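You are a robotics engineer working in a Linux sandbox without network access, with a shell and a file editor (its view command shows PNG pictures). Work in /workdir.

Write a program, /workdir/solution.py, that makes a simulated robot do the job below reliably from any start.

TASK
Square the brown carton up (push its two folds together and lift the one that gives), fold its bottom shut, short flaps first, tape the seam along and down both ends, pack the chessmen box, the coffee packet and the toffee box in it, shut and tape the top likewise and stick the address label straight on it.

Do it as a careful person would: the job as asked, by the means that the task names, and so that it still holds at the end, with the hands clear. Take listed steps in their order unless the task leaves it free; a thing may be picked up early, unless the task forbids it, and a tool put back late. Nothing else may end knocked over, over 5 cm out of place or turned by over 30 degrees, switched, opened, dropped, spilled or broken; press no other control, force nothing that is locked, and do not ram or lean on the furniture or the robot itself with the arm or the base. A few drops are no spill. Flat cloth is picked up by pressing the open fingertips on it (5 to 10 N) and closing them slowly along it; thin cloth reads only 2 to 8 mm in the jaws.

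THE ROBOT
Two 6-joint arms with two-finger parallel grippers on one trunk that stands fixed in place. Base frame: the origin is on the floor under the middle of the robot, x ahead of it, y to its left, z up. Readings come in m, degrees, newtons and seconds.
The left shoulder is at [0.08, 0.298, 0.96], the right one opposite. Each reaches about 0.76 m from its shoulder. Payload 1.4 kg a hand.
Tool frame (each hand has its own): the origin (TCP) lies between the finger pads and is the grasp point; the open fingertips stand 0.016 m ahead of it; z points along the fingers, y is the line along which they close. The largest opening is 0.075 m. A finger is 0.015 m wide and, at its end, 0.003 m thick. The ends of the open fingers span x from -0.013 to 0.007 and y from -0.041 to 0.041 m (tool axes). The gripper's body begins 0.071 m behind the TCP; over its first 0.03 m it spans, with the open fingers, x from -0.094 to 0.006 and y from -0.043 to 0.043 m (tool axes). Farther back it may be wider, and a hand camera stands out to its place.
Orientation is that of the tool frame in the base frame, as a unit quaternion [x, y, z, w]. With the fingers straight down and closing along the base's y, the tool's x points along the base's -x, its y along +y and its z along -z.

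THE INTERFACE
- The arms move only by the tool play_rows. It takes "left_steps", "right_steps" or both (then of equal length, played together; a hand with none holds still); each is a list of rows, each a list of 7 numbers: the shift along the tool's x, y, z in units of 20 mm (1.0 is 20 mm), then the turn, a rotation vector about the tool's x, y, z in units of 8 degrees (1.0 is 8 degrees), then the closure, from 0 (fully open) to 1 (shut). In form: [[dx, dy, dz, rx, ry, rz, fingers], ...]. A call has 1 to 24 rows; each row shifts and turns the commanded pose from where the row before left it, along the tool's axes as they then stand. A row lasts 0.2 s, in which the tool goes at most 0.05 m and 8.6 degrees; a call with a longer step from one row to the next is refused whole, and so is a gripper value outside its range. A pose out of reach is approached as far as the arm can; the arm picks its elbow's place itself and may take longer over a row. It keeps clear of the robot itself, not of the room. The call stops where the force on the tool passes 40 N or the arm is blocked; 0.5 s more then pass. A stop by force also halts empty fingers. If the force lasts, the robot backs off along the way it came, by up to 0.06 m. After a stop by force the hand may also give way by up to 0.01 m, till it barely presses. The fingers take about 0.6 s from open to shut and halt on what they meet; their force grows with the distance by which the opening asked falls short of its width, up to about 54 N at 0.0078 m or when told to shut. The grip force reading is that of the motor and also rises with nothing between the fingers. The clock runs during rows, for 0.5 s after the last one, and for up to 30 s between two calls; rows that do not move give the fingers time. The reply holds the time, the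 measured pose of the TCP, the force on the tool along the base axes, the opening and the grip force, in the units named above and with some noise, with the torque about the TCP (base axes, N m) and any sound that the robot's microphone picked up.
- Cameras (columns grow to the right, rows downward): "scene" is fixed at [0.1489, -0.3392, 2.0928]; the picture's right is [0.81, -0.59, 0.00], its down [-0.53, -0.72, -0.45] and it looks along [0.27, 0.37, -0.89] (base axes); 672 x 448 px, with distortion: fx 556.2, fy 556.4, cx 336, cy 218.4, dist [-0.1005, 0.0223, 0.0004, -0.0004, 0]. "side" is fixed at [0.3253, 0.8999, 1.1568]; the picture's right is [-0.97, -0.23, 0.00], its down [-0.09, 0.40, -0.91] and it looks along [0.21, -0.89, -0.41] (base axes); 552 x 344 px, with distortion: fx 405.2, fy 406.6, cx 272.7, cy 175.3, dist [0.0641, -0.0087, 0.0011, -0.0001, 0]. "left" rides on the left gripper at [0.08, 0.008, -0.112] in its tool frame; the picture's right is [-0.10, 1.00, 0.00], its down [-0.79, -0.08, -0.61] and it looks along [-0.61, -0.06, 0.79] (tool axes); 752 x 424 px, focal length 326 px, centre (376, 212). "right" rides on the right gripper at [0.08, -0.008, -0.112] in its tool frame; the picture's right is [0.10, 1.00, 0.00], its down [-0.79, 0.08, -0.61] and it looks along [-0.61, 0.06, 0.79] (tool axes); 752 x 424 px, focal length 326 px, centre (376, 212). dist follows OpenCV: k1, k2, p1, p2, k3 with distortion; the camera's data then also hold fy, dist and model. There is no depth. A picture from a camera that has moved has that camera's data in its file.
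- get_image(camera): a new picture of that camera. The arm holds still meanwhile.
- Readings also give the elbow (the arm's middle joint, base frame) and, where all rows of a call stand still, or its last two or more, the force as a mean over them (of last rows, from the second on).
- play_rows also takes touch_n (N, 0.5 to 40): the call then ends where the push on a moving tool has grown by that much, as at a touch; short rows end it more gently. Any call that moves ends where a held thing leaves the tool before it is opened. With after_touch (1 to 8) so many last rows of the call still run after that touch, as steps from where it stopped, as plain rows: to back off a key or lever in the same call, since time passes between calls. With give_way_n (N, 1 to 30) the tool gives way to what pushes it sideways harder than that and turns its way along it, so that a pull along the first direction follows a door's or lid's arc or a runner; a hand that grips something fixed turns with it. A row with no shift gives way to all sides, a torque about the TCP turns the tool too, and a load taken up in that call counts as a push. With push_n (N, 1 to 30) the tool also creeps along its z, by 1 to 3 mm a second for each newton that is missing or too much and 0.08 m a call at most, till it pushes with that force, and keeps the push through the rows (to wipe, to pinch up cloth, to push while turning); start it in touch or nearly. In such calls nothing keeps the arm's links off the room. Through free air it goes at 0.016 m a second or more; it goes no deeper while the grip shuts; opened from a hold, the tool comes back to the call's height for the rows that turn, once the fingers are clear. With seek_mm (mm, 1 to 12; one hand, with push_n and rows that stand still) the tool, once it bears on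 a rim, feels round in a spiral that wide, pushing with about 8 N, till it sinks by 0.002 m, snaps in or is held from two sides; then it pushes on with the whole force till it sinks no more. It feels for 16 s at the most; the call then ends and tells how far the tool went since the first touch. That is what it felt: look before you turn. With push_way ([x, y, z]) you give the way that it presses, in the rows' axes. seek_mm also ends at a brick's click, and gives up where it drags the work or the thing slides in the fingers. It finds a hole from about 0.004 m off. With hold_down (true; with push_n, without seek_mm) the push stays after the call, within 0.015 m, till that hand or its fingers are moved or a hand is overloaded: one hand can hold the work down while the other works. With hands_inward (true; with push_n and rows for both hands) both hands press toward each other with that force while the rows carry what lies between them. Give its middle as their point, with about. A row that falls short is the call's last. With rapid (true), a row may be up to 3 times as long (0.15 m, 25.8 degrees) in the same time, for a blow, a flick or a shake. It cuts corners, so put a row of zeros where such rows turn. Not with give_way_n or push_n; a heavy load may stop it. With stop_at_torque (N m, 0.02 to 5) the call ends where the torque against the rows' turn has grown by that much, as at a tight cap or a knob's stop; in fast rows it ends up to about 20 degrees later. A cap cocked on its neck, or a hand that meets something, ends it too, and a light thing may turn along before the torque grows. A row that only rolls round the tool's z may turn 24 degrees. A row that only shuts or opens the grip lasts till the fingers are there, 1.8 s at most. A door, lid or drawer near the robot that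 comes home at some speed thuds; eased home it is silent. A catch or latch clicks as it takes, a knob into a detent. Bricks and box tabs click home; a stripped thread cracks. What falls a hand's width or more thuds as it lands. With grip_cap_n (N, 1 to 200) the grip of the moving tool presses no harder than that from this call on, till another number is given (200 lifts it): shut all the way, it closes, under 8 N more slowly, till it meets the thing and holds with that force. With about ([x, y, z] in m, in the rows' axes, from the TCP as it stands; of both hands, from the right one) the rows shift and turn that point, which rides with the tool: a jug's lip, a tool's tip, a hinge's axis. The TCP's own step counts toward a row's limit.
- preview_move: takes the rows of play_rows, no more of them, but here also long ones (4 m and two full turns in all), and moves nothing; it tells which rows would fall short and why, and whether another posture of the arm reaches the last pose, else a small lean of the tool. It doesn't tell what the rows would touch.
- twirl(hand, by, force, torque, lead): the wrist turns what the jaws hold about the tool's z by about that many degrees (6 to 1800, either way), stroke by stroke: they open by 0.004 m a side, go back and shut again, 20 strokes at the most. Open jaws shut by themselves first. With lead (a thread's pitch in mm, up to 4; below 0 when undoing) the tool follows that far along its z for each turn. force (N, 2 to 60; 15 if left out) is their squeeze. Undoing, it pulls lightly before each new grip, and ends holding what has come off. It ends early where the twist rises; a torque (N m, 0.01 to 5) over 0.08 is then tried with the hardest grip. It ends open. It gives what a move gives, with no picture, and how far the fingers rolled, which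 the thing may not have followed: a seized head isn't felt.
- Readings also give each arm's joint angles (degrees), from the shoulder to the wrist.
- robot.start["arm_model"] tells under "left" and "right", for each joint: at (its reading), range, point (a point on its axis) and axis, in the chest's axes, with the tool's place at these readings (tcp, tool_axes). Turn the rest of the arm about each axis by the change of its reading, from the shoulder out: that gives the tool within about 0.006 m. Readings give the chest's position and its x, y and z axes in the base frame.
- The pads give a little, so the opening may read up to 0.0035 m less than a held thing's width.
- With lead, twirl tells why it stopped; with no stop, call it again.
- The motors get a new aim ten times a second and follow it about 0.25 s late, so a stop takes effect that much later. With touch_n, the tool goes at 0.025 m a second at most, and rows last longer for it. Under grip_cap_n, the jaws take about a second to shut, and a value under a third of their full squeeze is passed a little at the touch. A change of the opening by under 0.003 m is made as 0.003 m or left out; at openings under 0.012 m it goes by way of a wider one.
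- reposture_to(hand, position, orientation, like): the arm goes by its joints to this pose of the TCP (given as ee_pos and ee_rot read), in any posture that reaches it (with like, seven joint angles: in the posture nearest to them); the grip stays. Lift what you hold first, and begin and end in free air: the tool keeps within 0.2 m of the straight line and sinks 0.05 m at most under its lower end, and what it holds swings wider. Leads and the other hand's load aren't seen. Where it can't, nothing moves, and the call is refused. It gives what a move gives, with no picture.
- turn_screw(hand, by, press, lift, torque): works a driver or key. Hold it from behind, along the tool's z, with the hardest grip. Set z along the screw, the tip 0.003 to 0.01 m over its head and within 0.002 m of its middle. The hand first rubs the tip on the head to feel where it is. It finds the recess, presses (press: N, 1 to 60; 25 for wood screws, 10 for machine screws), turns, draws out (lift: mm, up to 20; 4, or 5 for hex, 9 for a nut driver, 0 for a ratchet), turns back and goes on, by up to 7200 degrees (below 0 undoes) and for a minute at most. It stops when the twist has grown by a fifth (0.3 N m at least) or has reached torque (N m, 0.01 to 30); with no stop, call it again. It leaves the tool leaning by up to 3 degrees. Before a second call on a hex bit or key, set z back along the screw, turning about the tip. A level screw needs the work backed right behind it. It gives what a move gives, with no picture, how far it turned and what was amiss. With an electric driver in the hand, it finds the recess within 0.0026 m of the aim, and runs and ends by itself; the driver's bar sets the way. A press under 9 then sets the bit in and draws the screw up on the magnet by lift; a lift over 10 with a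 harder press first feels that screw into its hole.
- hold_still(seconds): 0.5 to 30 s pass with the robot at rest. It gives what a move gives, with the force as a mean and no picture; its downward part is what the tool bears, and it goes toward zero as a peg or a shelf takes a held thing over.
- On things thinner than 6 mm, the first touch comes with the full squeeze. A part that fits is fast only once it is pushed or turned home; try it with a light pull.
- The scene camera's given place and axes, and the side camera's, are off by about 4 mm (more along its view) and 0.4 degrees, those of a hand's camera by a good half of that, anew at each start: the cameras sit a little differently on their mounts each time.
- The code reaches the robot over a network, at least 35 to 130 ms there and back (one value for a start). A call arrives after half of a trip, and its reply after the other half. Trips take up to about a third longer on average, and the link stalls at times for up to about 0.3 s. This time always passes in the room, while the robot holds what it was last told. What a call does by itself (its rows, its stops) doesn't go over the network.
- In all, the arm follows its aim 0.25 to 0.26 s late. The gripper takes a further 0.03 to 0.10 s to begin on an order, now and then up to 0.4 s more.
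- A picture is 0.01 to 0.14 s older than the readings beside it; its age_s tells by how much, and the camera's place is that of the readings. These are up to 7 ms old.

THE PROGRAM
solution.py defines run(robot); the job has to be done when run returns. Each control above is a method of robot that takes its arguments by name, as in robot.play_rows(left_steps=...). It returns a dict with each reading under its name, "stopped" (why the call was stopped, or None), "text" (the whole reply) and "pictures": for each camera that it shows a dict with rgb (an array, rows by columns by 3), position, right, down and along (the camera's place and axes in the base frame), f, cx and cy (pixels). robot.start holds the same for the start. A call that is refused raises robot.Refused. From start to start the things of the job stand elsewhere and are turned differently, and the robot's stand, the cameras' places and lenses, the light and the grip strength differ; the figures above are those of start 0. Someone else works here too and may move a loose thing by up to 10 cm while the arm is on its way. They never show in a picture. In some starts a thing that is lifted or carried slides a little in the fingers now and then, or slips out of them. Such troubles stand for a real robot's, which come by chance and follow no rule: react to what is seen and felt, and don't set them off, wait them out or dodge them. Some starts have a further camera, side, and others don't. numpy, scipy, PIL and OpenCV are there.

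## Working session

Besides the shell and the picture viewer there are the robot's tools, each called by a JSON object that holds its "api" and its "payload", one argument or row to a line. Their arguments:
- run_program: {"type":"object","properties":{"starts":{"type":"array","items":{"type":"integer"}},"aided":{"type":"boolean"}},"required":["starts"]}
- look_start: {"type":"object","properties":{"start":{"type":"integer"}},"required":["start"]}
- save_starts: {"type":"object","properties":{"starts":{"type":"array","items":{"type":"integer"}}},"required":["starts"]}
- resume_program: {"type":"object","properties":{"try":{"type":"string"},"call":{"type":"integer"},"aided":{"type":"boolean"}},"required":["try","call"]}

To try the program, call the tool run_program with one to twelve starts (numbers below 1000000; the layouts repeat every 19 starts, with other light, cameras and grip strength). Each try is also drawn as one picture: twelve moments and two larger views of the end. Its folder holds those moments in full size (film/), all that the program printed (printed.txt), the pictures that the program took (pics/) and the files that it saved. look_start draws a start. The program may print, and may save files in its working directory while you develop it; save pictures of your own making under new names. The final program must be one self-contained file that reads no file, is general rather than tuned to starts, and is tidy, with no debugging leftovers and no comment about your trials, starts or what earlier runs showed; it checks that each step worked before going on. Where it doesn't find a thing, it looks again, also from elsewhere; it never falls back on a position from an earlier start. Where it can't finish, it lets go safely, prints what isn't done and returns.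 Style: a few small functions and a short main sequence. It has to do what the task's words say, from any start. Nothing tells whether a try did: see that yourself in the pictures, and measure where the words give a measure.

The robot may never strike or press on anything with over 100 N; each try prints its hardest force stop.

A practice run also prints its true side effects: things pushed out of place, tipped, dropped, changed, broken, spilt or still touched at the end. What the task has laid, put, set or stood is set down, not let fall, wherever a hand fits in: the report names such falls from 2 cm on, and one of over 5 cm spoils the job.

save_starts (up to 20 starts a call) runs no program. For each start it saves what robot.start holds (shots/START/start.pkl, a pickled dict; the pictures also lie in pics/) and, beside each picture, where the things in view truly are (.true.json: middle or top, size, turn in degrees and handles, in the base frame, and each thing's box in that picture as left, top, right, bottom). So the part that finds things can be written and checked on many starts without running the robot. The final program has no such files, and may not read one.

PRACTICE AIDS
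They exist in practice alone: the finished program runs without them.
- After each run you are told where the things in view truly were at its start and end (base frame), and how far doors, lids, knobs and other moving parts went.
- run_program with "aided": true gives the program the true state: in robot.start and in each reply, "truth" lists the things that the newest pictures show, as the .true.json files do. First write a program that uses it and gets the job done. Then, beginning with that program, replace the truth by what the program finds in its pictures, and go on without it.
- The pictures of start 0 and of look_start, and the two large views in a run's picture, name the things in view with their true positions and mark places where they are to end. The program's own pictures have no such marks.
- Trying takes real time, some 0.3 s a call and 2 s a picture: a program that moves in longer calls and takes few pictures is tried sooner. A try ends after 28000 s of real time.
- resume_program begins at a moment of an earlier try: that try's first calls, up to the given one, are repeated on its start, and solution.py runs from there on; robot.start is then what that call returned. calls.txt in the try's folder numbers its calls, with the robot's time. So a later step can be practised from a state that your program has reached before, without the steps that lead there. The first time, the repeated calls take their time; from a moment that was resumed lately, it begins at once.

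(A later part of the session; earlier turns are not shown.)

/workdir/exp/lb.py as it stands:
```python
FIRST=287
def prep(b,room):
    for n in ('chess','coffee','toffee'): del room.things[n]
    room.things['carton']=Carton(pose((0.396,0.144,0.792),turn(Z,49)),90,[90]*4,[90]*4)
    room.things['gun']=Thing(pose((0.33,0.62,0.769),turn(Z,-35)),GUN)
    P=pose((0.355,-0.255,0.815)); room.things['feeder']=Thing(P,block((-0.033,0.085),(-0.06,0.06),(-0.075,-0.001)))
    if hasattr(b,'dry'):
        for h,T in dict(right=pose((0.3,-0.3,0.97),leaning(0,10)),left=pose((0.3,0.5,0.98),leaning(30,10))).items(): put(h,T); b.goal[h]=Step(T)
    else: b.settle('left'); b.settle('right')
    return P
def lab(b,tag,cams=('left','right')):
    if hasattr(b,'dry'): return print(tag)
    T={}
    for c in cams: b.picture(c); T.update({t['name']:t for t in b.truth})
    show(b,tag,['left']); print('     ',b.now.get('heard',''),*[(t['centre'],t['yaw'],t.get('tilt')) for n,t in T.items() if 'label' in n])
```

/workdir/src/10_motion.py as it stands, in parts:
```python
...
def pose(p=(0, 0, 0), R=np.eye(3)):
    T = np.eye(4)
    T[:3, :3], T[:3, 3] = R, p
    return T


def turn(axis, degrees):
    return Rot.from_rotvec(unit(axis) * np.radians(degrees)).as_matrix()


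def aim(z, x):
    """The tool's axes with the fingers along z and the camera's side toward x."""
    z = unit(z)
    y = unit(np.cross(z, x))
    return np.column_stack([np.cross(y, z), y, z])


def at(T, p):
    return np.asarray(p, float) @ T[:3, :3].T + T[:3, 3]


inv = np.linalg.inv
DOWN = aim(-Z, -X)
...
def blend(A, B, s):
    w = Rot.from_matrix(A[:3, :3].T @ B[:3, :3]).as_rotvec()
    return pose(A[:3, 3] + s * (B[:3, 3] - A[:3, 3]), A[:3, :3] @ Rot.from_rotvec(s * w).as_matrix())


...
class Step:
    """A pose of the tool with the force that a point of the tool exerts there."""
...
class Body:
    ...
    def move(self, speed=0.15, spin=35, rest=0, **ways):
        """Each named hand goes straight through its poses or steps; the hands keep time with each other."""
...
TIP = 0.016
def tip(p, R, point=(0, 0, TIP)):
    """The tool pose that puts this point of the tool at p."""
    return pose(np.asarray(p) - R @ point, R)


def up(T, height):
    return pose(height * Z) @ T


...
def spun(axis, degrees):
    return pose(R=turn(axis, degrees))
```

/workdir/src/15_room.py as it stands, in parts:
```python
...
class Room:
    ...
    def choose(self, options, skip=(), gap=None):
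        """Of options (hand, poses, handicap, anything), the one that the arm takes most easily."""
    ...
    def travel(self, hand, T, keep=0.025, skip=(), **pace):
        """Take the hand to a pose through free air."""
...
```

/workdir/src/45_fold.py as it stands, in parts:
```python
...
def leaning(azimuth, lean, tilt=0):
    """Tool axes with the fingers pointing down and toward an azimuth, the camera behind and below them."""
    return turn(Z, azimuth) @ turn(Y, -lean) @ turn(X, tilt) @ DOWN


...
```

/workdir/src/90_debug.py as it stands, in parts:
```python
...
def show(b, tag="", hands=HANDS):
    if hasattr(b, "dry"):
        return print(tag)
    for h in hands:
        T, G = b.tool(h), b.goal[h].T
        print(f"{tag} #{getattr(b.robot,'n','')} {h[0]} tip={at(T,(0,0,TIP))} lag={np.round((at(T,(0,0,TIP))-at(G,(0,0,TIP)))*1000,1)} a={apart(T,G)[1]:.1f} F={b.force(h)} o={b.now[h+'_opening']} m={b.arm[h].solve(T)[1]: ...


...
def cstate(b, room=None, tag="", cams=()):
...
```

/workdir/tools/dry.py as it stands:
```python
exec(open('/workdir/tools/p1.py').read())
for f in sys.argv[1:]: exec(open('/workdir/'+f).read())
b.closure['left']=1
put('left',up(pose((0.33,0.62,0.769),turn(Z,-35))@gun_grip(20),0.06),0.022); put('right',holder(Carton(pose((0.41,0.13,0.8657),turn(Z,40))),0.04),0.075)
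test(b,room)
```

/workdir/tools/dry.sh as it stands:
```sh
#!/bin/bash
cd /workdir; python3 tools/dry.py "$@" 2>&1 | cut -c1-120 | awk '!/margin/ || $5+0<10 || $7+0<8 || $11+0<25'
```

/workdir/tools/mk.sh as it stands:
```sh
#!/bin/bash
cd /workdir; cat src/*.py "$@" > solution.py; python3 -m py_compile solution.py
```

```bash
cd /workdir; cat > src/30_drag.py <<'E'


def pressers(hand, points):
    """Options for pressing on these points with the edge of the shut fingers."""
    side = 1 if hand == "left" else -1
    return [(hand, [tip(p, R, (0, -0.003 * facing, TIP)) for p in points], tilt / 150 + abs(azimuth - 75) / 300)
            for azimuth, tilt, facing in product(range(-30, 121, 15), (25, 40, 52, 62), (1, -1))
            for R in [turn(Z, -side * azimuth) @ turn(Y, -tilt) @ turn(Z, 90 * facing) @ DOWN]]


def drag(b, room, name, goal, spots, force):
    """Press on spots of a thing's top, one for each named hand, and slide it toward the goal."""
    thing, ways = room.things[name], {}
    poses = [blend(thing.pose, goal, s) for s in np.linspace(0, 1, 5)]
    for hand, spot in spots.items():
        ways[hand] = room.choose(pressers(hand, [at(T, spot) for T in poses]), skip=("fingers",), gap=0)[1]
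        b.closure[hand] = 1
        room.travel(hand, up(ways[hand][0], 0.02), keep=0.02)
    b.move(**{h: [w[0]] + [Step(T, -force * Z) for T in w] for h, w in ways.items()}, speed=0.06)
    show(b, "dragged", spots)
    b.move(**{h: [w[-1], up(w[-1], 0.03)] for h, w in ways.items()}, speed=0.08)
    thing.pose = goal
E
cat > exp/e25.py <<'E'
def test(b,room):
    P=prep(b,room); b.lenient=1; dry=hasattr(b,'dry')
    drag(b,room,'carton',pose((0.41,0.11,0.792),turn(Z,-5)),dict(left=(0.04,0.06,0.054),right=(-0.04,-0.06,0.054)),10)
    if not dry: cstate(b,room,'',('scene','side'))
    C=room.things['carton'].pose
    room.travel('right',pose((0.3,-0.45,0.97),leaning(-20,10)))
    R=turn(Z,-60)@turn(Y,42)@aim(X,-Y); low=np.sign(-R[2,1])
    g=lambda s,gap,d=(0,0,0): P@tip(np.array((-0.057,0.038,0))+d,R,(-0.002,low*gap/2,TIP-s))
    b.closure['left']=0.6
    room.travel('left',g(-0.02,0.024),keep=0.015,rest=2)
    b.move(left=g(0.015,0.022),speed=0.03)
    b.closure['left']=1; b.move(left=g(0.015,0.012),rest=1); lab(b,'shut',('scene',))
    b.move(left=g(0.015,0.012,0.11*Z),speed=0.08); lab(b,'up',('scene','left'))
    b.closure['right']=0; room.travel('right',pose((0.36,-0.02,0.88),leaning(68,48)))
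    A=tip((-0.057,0.038,0),turn(Z,-66)@aim(X,-Y),(-0.002,0,TIP-0.014)); E=pose((0.057,0,0))
    ap=lambda beta,z: C@pose((0,0.036,0.054+z))@E@spun(Y,beta)@inv(E)@A
    room.held['left']=np.c_[at(inv(A),[(0.04,0.02,0),(0.04,-0.02,0),(-0.04,-0.02,0)]),[0.03]*3]
    room.travel('left',ap(10,0.05),rest=2); lab(b,'hover',('scene','left','right','side')); print(at(ap(10,0.05)@inv(A),(0,0,0)))
E
tools/dry.sh exp/lb.py exp/e25.py;  tools/mk.sh exp/lb.py exp/e25.py
```

```text
   chose [0.83 1.  ] left
   chose [0.83 1.  ] right
dragged
     left rows 2 margin 25@0 room -8@0 feeder finger other 242@0 
shut
up
     right rows 27 margin 4@8 room 66@24 feeder cam other -53@26 [-70.  22.  76.  85.  32. -56.]
   travel left lacks 0.025
   travel left lacks 0.0125
   travel left lacks 0.005
Traceback (most recent call last):
  File "/workdir/tools/dry.py", line 5, in <module>
    test(b,room)
    ~~~~^^^^^^^^
  File "<string>", line 18, in test
  File "/workdir/src/15_room.py", line 112, in travel
    raise Trouble(f"there is no free way for the {hand} hand")
Trouble: there is no free way for the left hand
```

```bash
cd /workdir && ls && wc -l src/*.py && cat src/10_motion.py
```

```text
__pycache__
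exp
pics
runs
shots
solution.py
src
start0
tools
v
  234 src/10_motion.py
  146 src/15_room.py
  134 src/20_vision.py
   45 src/22_carton.py
   16 src/25_gun.py
   22 src/30_drag.py
   46 src/35_square.py
   55 src/40_handle.py
   88 src/45_fold.py
   41 src/50_tape.py
   70 src/55_goods.py
  126 src/90_debug.py
    1 src/91_model.py
 1024 total
import re
from itertools import product

import cv2
import numpy as np
from scipy.spatial.distance import cdist
from scipy.spatial.transform import Rotation as Rot

HANDS = ("left", "right")
X, Y, Z = np.eye(3)


class Trouble(Exception):
    """A step didn't work."""


def unit(v):
    v = np.asarray(v, float)
    return v / np.linalg.norm(v)


def pose(p=(0, 0, 0), R=np.eye(3)):
    T = np.eye(4)
    T[:3, :3], T[:3, 3] = R, p
    return T


def turn(axis, degrees):
    return Rot.from_rotvec(unit(axis) * np.radians(degrees)).as_matrix()


def aim(z, x):
    """The tool's axes with the fingers along z and the camera's side toward x."""
    z = unit(z)
    y = unit(np.cross(z, x))
    return np.column_stack([np.cross(y, z), y, z])


def at(T, p):
    return np.asarray(p, float) @ T[:3, :3].T + T[:3, 3]


inv = np.linalg.inv
DOWN = aim(-Z, -X)


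def apart(A, B):
    """The distance and the angle (degrees) between two poses."""
    return np.linalg.norm(A[:3, 3] - B[:3, 3]), np.degrees(Rot.from_matrix(A[:3, :3].T @ B[:3, :3]).magnitude())


def blend(A, B, s):
    w = Rot.from_matrix(A[:3, :3].T @ B[:3, :3]).as_rotvec()
    return pose(A[:3, 3] + s * (B[:3, 3] - A[:3, 3]), A[:3, :3] @ Rot.from_rotvec(s * w).as_matrix())


class Arm:
    """Closed-form kinematics of one arm. Joint angles are in degrees, as the robot reads them."""

    STIFFNESS = np.radians([230, 230, 230, 12, 12, 12])

    def __init__(self, model, chest):
        base, shoulder, _, elbow, wrist, bend, roll = np.array(model["point"]) + chest
        q, tool = np.radians(model["at"]), pose(model["tcp"] + np.array(chest), np.array(model["tool_axes"]).T)
        self.range = np.delete(model["range"], 2, axis=0)
        self.base, self.side = np.r_[base[:2], shoulder[2]], np.sign(model["axis"][0][2])
        self.inset, self.upper, self.fore = (np.linalg.norm(d) for d in (shoulder - self.base, elbow - shoulder, wrist - elbow))
        self.crook = q[1] + q[3] - np.arccos((wrist - elbow)[2] / self.fore)
        link = unit(np.cross(model["axis"][4], model["axis"][5]))
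        link *= (bend - wrist) @ link
        self.link, self.centre = np.linalg.norm(link), at(inv(tool), wrist + link)
        self.offset = np.zeros(6)

    def chain(self, q):
        """The tool's pose, and a point on each joint's axis with that axis."""
        a = np.radians(q)
        out = np.array([np.cos(a[0]), self.side * np.sin(a[0]), 0])
        across = np.array([-out[1], out[0], 0])
        upper, fore, link, bend = (np.sin(t) * out + np.cos(t) * Z for t in (a[1], a[1] + a[2] - self.crook, a[1:4].sum(), a[1:4].sum() + np.pi / 2))
        shoulder, elbow, wrist, centre = self.base + np.cumsum([self.inset * out, self.upper * upper, self.fore * fore, self.link * link], axis=0)
        z = np.sin(a[4]) * link + self.side * np.cos(a[4]) * across
        y = np.sin(a[4]) * across - self.side * np.cos(a[4]) * link
        c, s = np.cos(a[5]), self.side * np.sin(a[5])
        R = np.column_stack([c * bend + s * y, c * y - s * bend, z])
        return pose(centre - R @ self.centre, R), np.array([self.base, shoulder, elbow, wrist, centre, centre]), np.array([self.side * Z, across, across, across, self.side * bend, self.side * z])

    def solve(self, T):
        """Joint angles for a tool pose, and how many degrees they keep from their limits (below 0: out of reach)."""
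        reach = at(T, self.centre) - self.base
        yaw = np.arctan2(reach[1], reach[0])
        out, across = np.array([[np.cos(yaw), np.sin(yaw), 0], [-np.sin(yaw), np.cos(yaw), 0]])
        z = T[:3, 2]
        pitch = np.pi - np.arctan2(z @ out, -z[2])
        bend = np.cos(pitch) * out - np.sin(pitch) * Z
        r, h = reach @ out - self.inset - self.link * np.sin(pitch), reach[2] - self.link * np.cos(pitch)
        cosine = (r * r + h * h - self.upper ** 2 - self.fore ** 2) / (2 * self.upper * self.fore)
        elbow = np.arccos(np.clip(cosine, -1, 1))
        shoulder = np.arctan2(r, h) - np.arctan2(self.fore * np.sin(elbow), self.upper + self.fore * np.cos(elbow))
        roll = self.side * np.arctan2(-T[:3, 1] @ bend, T[:3, 0] @ bend)
        q = np.degrees([self.side * yaw, shoulder, elbow + self.crook, pitch - shoulder - elbow - self.crook, np.arccos(np.clip(self.side * z @ across, -1, 1)), roll])
        read = q - self.offset
        return q, min((read - self.range[:, 0]).min(), (self.range[:, 1] - read).min(), (0.985 - cosine) * 150)

    def jacobian(self, q):
        T, points, axes = self.chain(q)
        return np.vstack([np.cross(axes, T[:3, 3] - points).T, axes.T])

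    def order(self, T, wrench):
        """The pose to command so that the soft arm is truly at T while it exerts this force and torque."""
        q = self.solve(T)[0]
        q = q - self.offset + wrench @ self.jacobian(q) / self.STIFFNESS
        return self.chain(np.clip(q, self.range[:, 0] + [1, 1, 18, 1, 1, 1], self.range[:, 1] - 1))[0]


class Step:
    """A pose of the tool with the force that a point of the tool exerts there."""

    def __init__(self, T, force=(0, 0, 0), point=(0, 0, 0.016)):
        self.T, self.wrench = T, np.r_[force, np.cross(T[:3, :3] @ point, force)]

    def toward(self, other, s):
        step = Step(blend(self.T, other.T, s))
        step.wrench = self.wrench + s * (other.wrench - self.wrench)
        return step


class Body:
    """Moves both hands through true poses and keeps the latest readings."""

    def __init__(self, robot, model=None):
        self.robot, self.now = robot, robot.start
        self.arm = {h: Arm((model or self.now["arm_model"])[h], self.now["chest position"]) for h in HANDS}
        self.told = {h: self.read(h) for h in HANDS}
        self.goal = {h: Step(self.told[h]) for h in HANDS}
        self.closure = {h: 0.0 for h in HANDS}
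        self.load = {h: (0, np.zeros(3)) for h in HANDS}

    def read(self, hand):
        return pose(self.now[hand + "_ee_pos"], Rot.from_quat(self.now[hand + "_ee_rot"]).as_matrix())

    def joints(self, hand):
        return self.arm[hand].solve(self.read(hand))[0] + self.arm[hand].offset

    def tool(self, hand):
        return self.arm[hand].chain(self.joints(hand))[0]

    def force(self, hand):
        return np.array(self.now[hand + "_ft_force"])

    def opening(self, hand):
        return self.now[hand + "_opening"]

    def picture(self, camera):
        reply = self.robot.get_image(camera=camera)
        self.truth = reply.get("truth")
        return reply["pictures"][camera]

    def play(self, tracks, **options):
        """Play the steps, one a row where they are short enough. Returns why the robot stopped early, if it did."""
        lines = [{h: self.told[h] for h in tracks}]
        for steps in zip(*tracks.values()):
            last = lines[-1]
            orders = {h: self.arm[h].order(s.T, s.wrench + Step(s.T, self.load[h][0] * Z, self.load[h][1]).wrench) for h, s in zip(tracks, steps)}
            n = 1 + int(max(max(np.array(apart(last[h], orders[h])) / (0.048, 8.4)) for h in tracks))
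            lines += [{h: blend(last[h], orders[h], (k + 1) / n) for h in tracks} for k in range(n)]
        for first in range(0, len(lines) - 1, 24):
            part, rows = lines[first:first + 25], {}
            for h in tracks:
                shifts = [inv(a[h]) @ b[h] for a, b in zip(part, part[1:])]
                rows[h + "_steps"] = [np.r_[D[:3, 3] / 0.02, Rot.from_matrix(D[:3, :3]).as_rotvec(degrees=True) / 8, self.closure[h]].tolist() for D in shifts]
            self.now = self.robot.play_rows(**rows, **options)
            why = self.now["stopped"] or next((f"{k}: {v}" for k, v in self.now.items() if "out of reach" in k), None)
            for h, track in tracks.items():
                self.told[h], self.goal[h] = (self.read(h), Step(self.tool(h))) if why else (part[-1][h], track[-1])
            if why:
                print("   STOP", why[:130])
                assert options or getattr(self, "lenient", 0)
                return why
        return None

    def move(self, speed=0.15, spin=35, rest=0, **ways):
        """Each named hand goes straight through its poses or steps; the hands keep time with each other."""
        options = {k: ways.pop(k) for k in list(ways) if k not in HANDS}
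        ways = {h: [self.goal[h]] + [s if isinstance(s, Step) else Step(s) for s in (w if isinstance(w, list) else [w])] for h, w in ways.items()}
        tracks = {h: [] for h in ways}
        for i in range(1, max(map(len, ways.values()))):
            legs = {h: (w[min(i - 1, len(w) - 1)], w[min(i, len(w) - 1)]) for h, w in ways.items()}
            seconds = max(max(np.array(apart(a.T, b.T)) / (speed, spin)) + np.linalg.norm(a.wrench[:3] - b.wrench[:3]) / 20 for a, b in legs.values())
            n = max(1, int(np.ceil(seconds / 0.2 - 1e-6)))
            for h, (a, b) in legs.items():
                tracks[h] += [a.toward(b, (k + 1) / n) for k in range(n)]
        return self.play({h: t + t[-1:] * rest for h, t in tracks.items()}, **options)

    def swing(self, hand, way, speed=0.2, spin=38, rest=0):
        """Go through these joint angles on straight lines of the joints."""
        arm, track = self.arm[hand], []
        for q0, q1 in zip(way, way[1:]):
            poses = [arm.chain(q)[0] for q in np.linspace(q0, q1, 11)]
            n = int(np.ceil(50 * max(max(d / speed, a / spin) for d, a in map(apart, poses, poses[1:])))) or 1
            track += [Step(arm.chain(q)[0]) for q in np.linspace(q0, q1, n + 1)[1:]]
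        return self.play({hand: track + track[-1:] * rest})

    def settle(self, hand):
        """In free air: make the commanded pose a known one again."""
        T = self.read(hand)
        self.now = self.robot.reposture_to(hand=hand, position=T[:3, 3].tolist(), orientation=Rot.from_matrix(T[:3, :3]).as_quat().tolist(), like=self.now[hand + "_joint angles"])
        self.told[hand], self.goal[hand] = T, Step(self.tool(hand))

    def wait(self, seconds):
        self.now = self.robot.hold_still(seconds=seconds)

    def grip(self, hand, closure, rows=1, **options):
        self.closure[hand] = closure
        return self.play({hand: [self.goal[hand]] * rows}, **options)


TIP = 0.016


def tip(p, R, point=(0, 0, TIP)):
    """The tool pose that puts this point of the tool at p."""
    return pose(np.asarray(p) - R @ point, R)


def up(T, height):
    return pose(height * Z) @ T


def back(T, distance):
    return T @ pose(-distance * Z)


def spun(axis, degrees):
    return pose(R=turn(axis, degrees))
```

```bash
cd /workdir && cat src/15_room.py src/20_vision.py src/22_carton.py src/25_gun.py src/30_drag.py
```

```text
def hand_balls():
    """Balls (x, y, z, radius, finger's side) that fill the gripper, in its tool frame."""
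    balls = [(x, y, -0.084, 0.015, 0) for x in np.linspace(-0.082, -0.006, 5) for y in np.linspace(-0.031, 0.031, 4)]
    balls += [(-0.044, 0, z, 0.03, 0) for z in (-0.115, -0.14, -0.166)]
    balls += [(x, 0, -0.126, 0.007, 0) for x in (0, 0.02, 0.04, 0.06)] + [(0.09, 0, -0.126, 0.021, 0)]
    for depth in (0.002, 0.012, 0.024, 0.036, 0.048, 0.06, 0.074):
        r, back = 0.0015 + 0.12 * depth, -0.001 - 0.7 * depth - 5.5 * depth ** 2
        balls += [(x, side * r, TIP - depth, r, side) for side in (-1, 1) for x in np.linspace(0.007 - r, back, 2 + int(depth / 0.015))]
    return np.array(balls)


HAND = hand_balls()


CUBE = np.array([[i, j, k] for i in (0, 1) for j in (0, 1) for k in (0, 1)])
EDGES = np.array([(a, a | bit) for a in range(8) for bit in (1, 2, 4) if not a & bit])


def block(x, y, z):
    """The corners of a box with these spans."""
    return np.where(CUBE, [x[1], y[1], z[1]], [x[0], y[0], z[0]]).astype(float)


TRUNK = np.array([block((-0.12, 0.16), (-0.47, 0.47), (0.79, 0.877)), block((-0.08, 0), (-0.04, 0.04), (0.87, 2))]
                 + [block((0.02, 0.12), (y - 0.045, y + 0.045), (0.87, 1)) for y in (-0.3, 0.3)])


def balls(arm, q, gap):
    """Centres and radii of balls that fill the hand, wrist and forearm."""
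    T, points, axes = arm.chain(q)
    elbow, wrist, centre = points[2:5]
    behind = -arm.side * axes[4]
    links = [centre + 0.07 * behind, (centre + wrist) / 2 + 0.055 * behind, *np.linspace(wrist, elbow, 7)]
    return np.vstack([at(T, HAND[:, :3] + np.outer(HAND[:, 4], gap / 2 * Y)), links]), np.r_[HAND[:, 3], [0.037] * len(links)]


def distances(points, boxes):
    """How far each point lies outside each box."""
    sides = boxes[:, [4, 2, 1]] - boxes[:, :1]
    size = np.linalg.norm(sides, axis=2)
    axes = sides / size[..., None]
    d = np.abs((points @ axes.reshape(-1, 3).T).reshape(len(points), -1, 3) - np.einsum("bij,bj->bi", axes, boxes.mean(1))) - size / 2
    return np.linalg.norm(np.maximum(d, 0), axis=2) + np.minimum(d.max(2), 0)


class Thing:
    def __init__(self, T, parts):
        self.pose, self.parts = T, np.reshape(parts, (-1, 8, 3))
        self.size = np.ptp(self.parts[0], axis=0)

    def boxes(self):
        return at(self.pose, self.parts)


class Room:
    """What stands around the robot, as boxes, and ways that keep clear of it."""

    def __init__(self, body):
        self.body, self.things, self.held = body, {}, {h: np.zeros((0, 4)) for h in HANDS}

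    def shape(self, hand, q, gap=None):
        arm = self.body.arm[hand]
        centres, radii = balls(arm, q, self.body.opening(hand) if gap is None else gap)
        return np.vstack([centres, at(arm.chain(q)[0], self.held[hand][:, :3])]), np.r_[radii, self.held[hand][:, 3]]

    def gauge(self, hand, skip=(), gap=None):
        """A function that tells the room left around this arm at given joint angles."""
        boxes = np.concatenate([thing.boxes() for name, thing in self.things.items() if name not in skip])
        other = HANDS[hand == "left"]
        theirs, sizes = self.shape(other, self.body.joints(other))

        def clearance(q):
            centres, radii = self.shape(hand, q, gap)
            if "fingers" in skip:
                radii[:len(HAND)][HAND[:, 2] > -0.04] = -1
            upper = np.linspace(*self.body.arm[hand].chain(q)[1][1:3], 7)
            own = min((distances(centres, TRUNK).min(1) - radii).min(), (cdist(centres[:28], upper).min(1) - radii[:28]).min() - 0.042)
            if own < 0.04:
                read, fat = balls(self.body.arm[hand], q - self.body.arm[hand].offset, gap or 0)
                own = min(own, (distances(read, TRUNK).min(1) - fat).min() - 0.009)
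            near = min((distances(centres, boxes).min(1) - radii).min(), 4 * own)
            return near if other in skip else min(near, (cdist(centres, theirs) - radii[:, None] - sizes).min())
        return clearance

    def choose(self, options, skip=(), gap=None):
        """Of options (hand, poses, handicap, anything), the one that the arm takes most easily."""
        gauges = {h: self.gauge(h, skip, gap) for h in HANDS}
        rated = []
        for option in options:
            solved = [self.body.arm[option[0]].solve(T) for T in option[1]]
            rated.append((min(1, min(margin for _, margin in solved) / 15), option[2], [q for q, _ in solved], option))
        best = (-np.inf, None, None)
        for ease, handicap, qs, option in sorted(rated, key=lambda r: r[1] - r[0]):
            for q in qs:
                if ease - handicap > best[0]:
                    ease = min(ease, gauges[option[0]](q) / 0.015)
            best = max(best, (ease - handicap, ease, option), key=lambda b: b[0])
        print("   chose", np.round(best[:2], 2), best[2][0])
        return best[2]

    def travel(self, hand, T, keep=0.025, skip=(), **pace):
        """Take the hand to a pose through free air."""
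        arm = self.body.arm[hand]
        clearance = self.gauge(hand, skip, max(self.body.opening(hand), 0.075 * (1 - self.body.closure[hand])))
        for margin in (keep, keep / 2, keep / 5):
            way = find_way(arm, clearance, self.body.goal[hand].T, T, margin)
            if way:
                return self.body.swing(hand, way, **pace)
            print("   travel", hand, "lacks", margin)
        raise Trouble(f"there is no free way for the {hand} hand")


LEVERS = np.radians([0.4, 0.4, 0.35, 0.25, 0.2, 0.12])


def find_way(arm, clearance, start, goal, keep):
    """Joint angles between which straight moves keep clear, found by growing a tree from either end."""
    rng = np.random.default_rng(0)
    ends = np.array([arm.solve(start)[0], arm.solve(goal)[0]])
    tight = np.array([clearance(q) for q in ends]) - 0.003

    def free(a, b):
        qs = rng.permutation(np.linspace(a, b, 2 + int(np.abs(a - b) @ LEVERS / 0.015)))
        return all(clearance(q) >= min(keep, *(tight + 0.12 * np.abs(ends - q) @ LEVERS)) for q in qs)

    if free(*ends):
        return list(ends)
    trees = [[[q]] for q in ends]
    for n in range(600):
        tree, other = trees[n % 2], trees[1 - n % 2]
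        branch = tree[-1] if n < 8 else tree[rng.integers(len(tree))]
        spread = rng.normal(0, rng.uniform(0.2, 1), 6) * (n >= 8)
        q, margin = arm.solve(pose(0.04 * Z + 0.08 * spread[:3]) @ arm.chain(branch[-1])[0] @ nudge(spread * [0, 0, 0, 20, 20, 20]))
        if margin > 3 and free(branch[-1], q):
            tree.append(branch + [q])
            nearest = min(other, key=lambda b: np.abs(b[-1] - q) @ LEVERS)
            for mate in (nearest, other[-1]):
                if free(q, mate[-1]):
                    way = (tree[-1] + mate[::-1])[::1 - n % 2 * 2]
                    for k in range(len(way) - 2, 0, -1):
                        if free(way[k - 1], way[k + 1]):
                            del way[k]
                    return way
    return None


class View:
    """A picture, its camera and the part of it that the robot doesn't hide."""

    def __init__(self, picture):
        R = np.column_stack([picture[k] for k in ("right", "down", "along")])
        self.pose = self.given = pose(picture["position"], Rot.from_matrix(R).as_matrix())
        self.focal = np.array([picture["f"], picture.get("fy", picture["f"])])
        self.centre = np.array([picture["cx"], picture["cy"]]) - 0.5
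        self.dist = picture.get("dist", np.zeros(5))
        self.rgb = cv2.GaussianBlur(picture["rgb"].astype(np.float32), (0, 0), 0.7)
        grey = (np.ptp(self.rgb, axis=2) < 0.2 * self.rgb.max(2)) & (self.rgb.max(2) > 90) & (self.rgb.max(2) < 250)
        if grey.sum() > 2000:
            cast = np.median(self.rgb[grey] / self.rgb[grey].mean(1, keepdims=True), axis=0)
            self.rgb /= cast
        self.free = np.ones(self.rgb.shape[:2], np.uint8)

    def pixels(self, p):
        """Where points in the camera's own frame show."""
        k1, k2, p1, p2, k3 = self.dist
        x, y = np.moveaxis(np.clip(p[..., :2] / np.maximum(p[..., 2:], 0.004), -20, 20), -1, 0)
        r = np.minimum(x * x + y * y, 1.5)
        g = 1 + r * (k1 + r * (k2 + r * k3))
        return np.stack([x * g + 2 * p1 * x * y + p2 * (r + 2 * x * x), y * g + p1 * (r + 2 * y * y) + 2 * p2 * x * y], -1) * self.focal + self.centre

    def local(self, p):
        return at(inv(self.pose), p)

    def project(self, p):
        return self.pixels(self.local(p))

    def cover(self, shapes):
        """The mask of convex shapes, given by their corners in the camera's frame."""
        mask = np.zeros_like(self.free)
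        for shape in shapes:
            if shape[:, 2].max() > 0.004:
                cv2.fillConvexPoly(mask, cv2.convexHull(np.round(self.pixels(shape) * 8).astype(np.int32)), 1, shift=3)
        return mask


def sample(image, uv):
    flat = np.asarray(uv, np.float32).reshape(len(uv), -1, 2)
    return cv2.remap(image, flat[..., 0], flat[..., 1], cv2.INTER_LINEAR).reshape(np.shape(uv)[:-1] + image.shape[2:])


def ramp(value, low, high):
    return np.clip((value - low) / (high - low), 0, 1)


def brown(rgb):
    r, g, b = np.moveaxis(rgb, -1, 0)
    hue = (g - b) / np.maximum(r - b, 1)
    return (ramp((r - b) / (r + 12), 0.1, 0.5) * ramp(hue, 0.33, 0.5)).astype(np.float32)


def outline(view, boxes, spacing=5):
    """Points on the silhouette of boxes, as weights on their corners, with their outward normals."""
    corners = boxes.reshape(-1, 3)
    pairs = (EDGES + 8 * np.arange(len(boxes))[:, None, None]).reshape(-1, 2)
    pairs = pairs[(corners[pairs, 2] > 0.02).all(1)]
    ends = view.pixels(corners)[pairs]
    along = ends[:, 1] - ends[:, 0]
    length = np.linalg.norm(along, axis=1)
    counts = np.minimum(length / spacing, 60).astype(int) * (length > 2 * spacing)
    edge = np.repeat(np.arange(len(pairs)), counts)
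    if not len(edge):
        return np.zeros((0, len(corners))), np.zeros((0, 2))
    s = np.concatenate([(np.arange(n) + 0.5) / n for n in counts if n])
    weights = np.zeros((len(edge), len(corners)))
    weights[np.arange(len(edge))[:, None], pairs[edge]] = np.column_stack([1 - s, s])
    uv = view.pixels(weights @ corners)
    normal = along[edge][:, ::-1] * [1, -1] / length[edge, None]
    covered = np.zeros((2, len(uv)), bool)
    for box in boxes:
        hull = cv2.convexHull(view.pixels(box).astype(np.float32))[:, 0]
        side = np.roll(hull, -1, 0) - hull
        for k, sign in enumerate((1, -1)):
            for gap in (0.05, 3):
                d = (uv + sign * gap * normal)[:, None] - hull
                covered[k] |= (side[:, 0] * d[..., 1] - side[:, 1] * d[..., 0] >= 0).all(1)
    normal[covered[0]] *= -1
    keep = covered[0] != covered[1]
    return weights[keep], normal[keep]


def match(view, score, uv, normal, reach):
    """For each outline point, the nearest clear fall of the score along its normal, and whether there is one."""
    if not len(uv):
        return uv, np.zeros(0, bool), np.zeros(0, bool)
    steps = np.arange(-reach - 4, reach + 4.1, 0.5)
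    line = uv[:, None] + steps[:, None] * normal[:, None]
    values, free = sample(score, line), sample(view.free.astype(np.float32), line) > 0.99
    near = values[:, 5:-11] + values[:, 7:-9] - values[:, 9:-7] - values[:, 11:-5]
    wide = (values[:, :-16] - values[:, 16:]) * (free[:, :-16] & free[:, 16:])
    best = np.argmax((near + wide) * (wide > 0.3) * (1 - 0.5 * (steps[8:-8] / reach) ** 2), axis=1)
    rows = np.arange(len(uv))
    found = (wide[rows, best] > 0.3) & (best > 0) & (best < near.shape[1] - 1)
    return line[rows, best + 8], found, free[:, len(steps) // 2]


def fit(views, scores, model, x, spread, reaches, prior=None):
    """Adjust x until model(x), boxes in each camera's frame, lies on the pictured outlines.

    Returns x, the share of the outline that is met in each view, and what is left of x's spread."""
    x, spread = np.array(x, float), np.array(spread, float)
    prior = x.copy() if prior is None else prior
    for reach in reaches:
        seen, shown = [], []
        for view, score, boxes in zip(views, scores, model(x)):
            weights, normal = outline(view, boxes)
            target, found, free = match(view, score, view.pixels(weights @ boxes.reshape(-1, 3)), normal, reach)
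            seen.append((weights[found], normal[found], target[found]))
            shown.append(free.sum())

        def misses(x):
            return [((v.pixels(w @ b.reshape(-1, 3)) - t) * n).sum(1) for v, b, (w, n, t) in zip(views, model(x), seen)]

        for _ in range(2):
            r = np.concatenate(misses(x))
            J = np.column_stack([(np.concatenate(misses(x + 0.01 * d)) - r) / 0.01 for d in np.diag(spread)])
            step = np.zeros(len(x))
            for scale in (reach / 2, reach / 4, reach / 5, reach / 5):
                w = 0.3 / (1 + ((r + J @ step) / scale) ** 2) / max(1, reach / 6) ** 2
                H = J.T * w @ J + np.eye(len(x))
                step = -np.linalg.solve(H, J.T @ (w * r) + (x - prior) / spread)
            x += step * spread
    met = np.array([(np.abs(r) < 2).sum() / max(n, 12) for r, n in zip(misses(x), shown)])
    return x, met, np.sqrt(np.diag(inv(H))) * spread


def nudge(x):
    """A pose from a shift and a rotation vector in degrees."""
    return pose(x[:3], Rot.from_rotvec(np.radians(x[3:6])).as_matrix())


TABLE = 0.74
LONG, WIDE, CARD, FLAP = 0.22, 0.15, 0.0035, 0.075
RIM = (0.0507, 0.047)


class Carton:
    """x runs along the seam and z along the tube. Sides 0 to 3 face -y, +x, +y and -x; folds are in degrees, inward."""

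    def __init__(self, T, angle=90, under=(0, 0, 0, 0), over=(0, 0, 0, 0)):
        self.pose, self.angle, self.under, self.over = T, angle, np.array(under, float), np.array(over, float)

    def wall(self, side):
        """The frame at the middle of a wall's inner face, with y inward."""
        middle = (-WIDE / 2 * turn(Z, self.angle) @ X, LONG / 2 * X)[side % 2]
        return self.pose @ spun(Z, side // 2 * 180) @ pose(middle, turn(Z, side % 2 * self.angle))

    def flap(self, side, fold=None, under=False):
        """The frame at the middle of a flap's crease, with y inward and z along the flap."""
        fold = (self.under if under else self.over)[side] if fold is None else fold
        return self.wall(side) @ spun(Y, 180 * under) @ pose(RIM[side % 2] * Z, turn(X, -fold))

    def boxes(self):
        boxes = []
        for side in range(4):
            half, rim = (LONG, WIDE)[side % 2] / 2, RIM[side % 2]
            boxes.append(at(self.wall(side), block((-half, half), (-CARD, 0), (-rim, rim))))
            boxes += [at(self.flap(side, under=under), block((0.003 - half, half - 0.003), (-CARD, 0), (0, FLAP))) for under in (True, False)]
        return np.array(boxes)

    def moved(self, T):
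        return Carton(T, self.angle, self.under, self.over)

    def renamed(self, R):
        """The same carton, described in that one of its frames which is nearest to these axes."""
        order = [2, 1, 0, 3]
        flipped = Carton(self.pose @ spun(X, 180), 180 - self.angle, self.over[order], self.under[order])
        turned = [Carton(c.pose @ spun(Z, 180), c.angle, np.roll(c.under, 2), np.roll(c.over, 2)) for c in (self, flipped)]
        return max([self, flipped] + turned, key=lambda c: np.sum(c.pose[:3, :3] * R))


def on_flap(along, out, skew, facing):
    """The tool's pose in a flap's frame, with the jaws on its two faces."""
    return tip((along, -CARD / 2, out), turn(Y, skew) @ aim(-Z, facing * X))


ROLLER, ROLL, RADIUS = np.array([0.231, -0.033, 0]), np.array([0.128, 0.026, 0]), 0.012
GUN = np.array([block((-0.06, 0.066), (-0.01, 0.01), (-0.017, 0.017)), ROLLER + block((-0.03, 0.012), (-0.012, 0.026), (-0.029, 0.026))]
               + [ROLL + block((-0.051, 0.051), (-0.021, 0.021), (-0.029, 0.026)) @ turn(Z, a) for a in (0, 45, 90, 135)])


def gun_at(roller, way, slope):
    """The gun's pose with its roller here, drawn along this way with its handle raised by so many degrees."""
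    nose = -turn(np.cross(way, Z), slope) @ way
    return tip(roller, aim(np.cross(Z, way), nose), ROLLER)


def gun_grip(lean, facing=1):
    """The tool's pose in the gun's frame, with its camera toward the nose or (facing -1) away from it."""
    return tip((0.055 if facing > 0 else 0.005 + 0.001 * lean, 0, -0.019), turn(Y, -lean) @ aim(-Z, facing * X))


def pressers(hand, points):
    """Options for pressing on these points with the edge of the shut fingers."""
    side = 1 if hand == "left" else -1
    return [(hand, [tip(p, R, (0, -0.003 * facing, TIP)) for p in points], tilt / 150 + abs(azimuth - 75) / 300)
            for azimuth, tilt, facing in product(range(-30, 121, 15), (25, 40, 52, 62), (1, -1))
            for R in [turn(Z, -side * azimuth) @ turn(Y, -tilt) @ turn(Z, 90 * facing) @ DOWN]]


def drag(b, room, name, goal, spots, force):
    """Press on spots of a thing's top, one for each named hand, and slide it toward the goal."""
    thing, ways = room.things[name], {}
    poses = [blend(thing.pose, goal, s) for s in np.linspace(0, 1, 5)]
    for hand, spot in spots.items():
        ways[hand] = room.choose(pressers(hand, [at(T, spot) for T in poses]), skip=("fingers",), gap=0)[1]
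        b.closure[hand] = 1
        room.travel(hand, up(ways[hand][0], 0.02), keep=0.02)
    b.move(**{h: [w[0]] + [Step(T, -force * Z) for T in w] for h, w in ways.items()}, speed=0.06)
    show(b, "dragged", spots)
    b.move(**{h: [w[-1], up(w[-1], 0.03)] for h, w in ways.items()}, speed=0.08)
    thing.pose = goal
```

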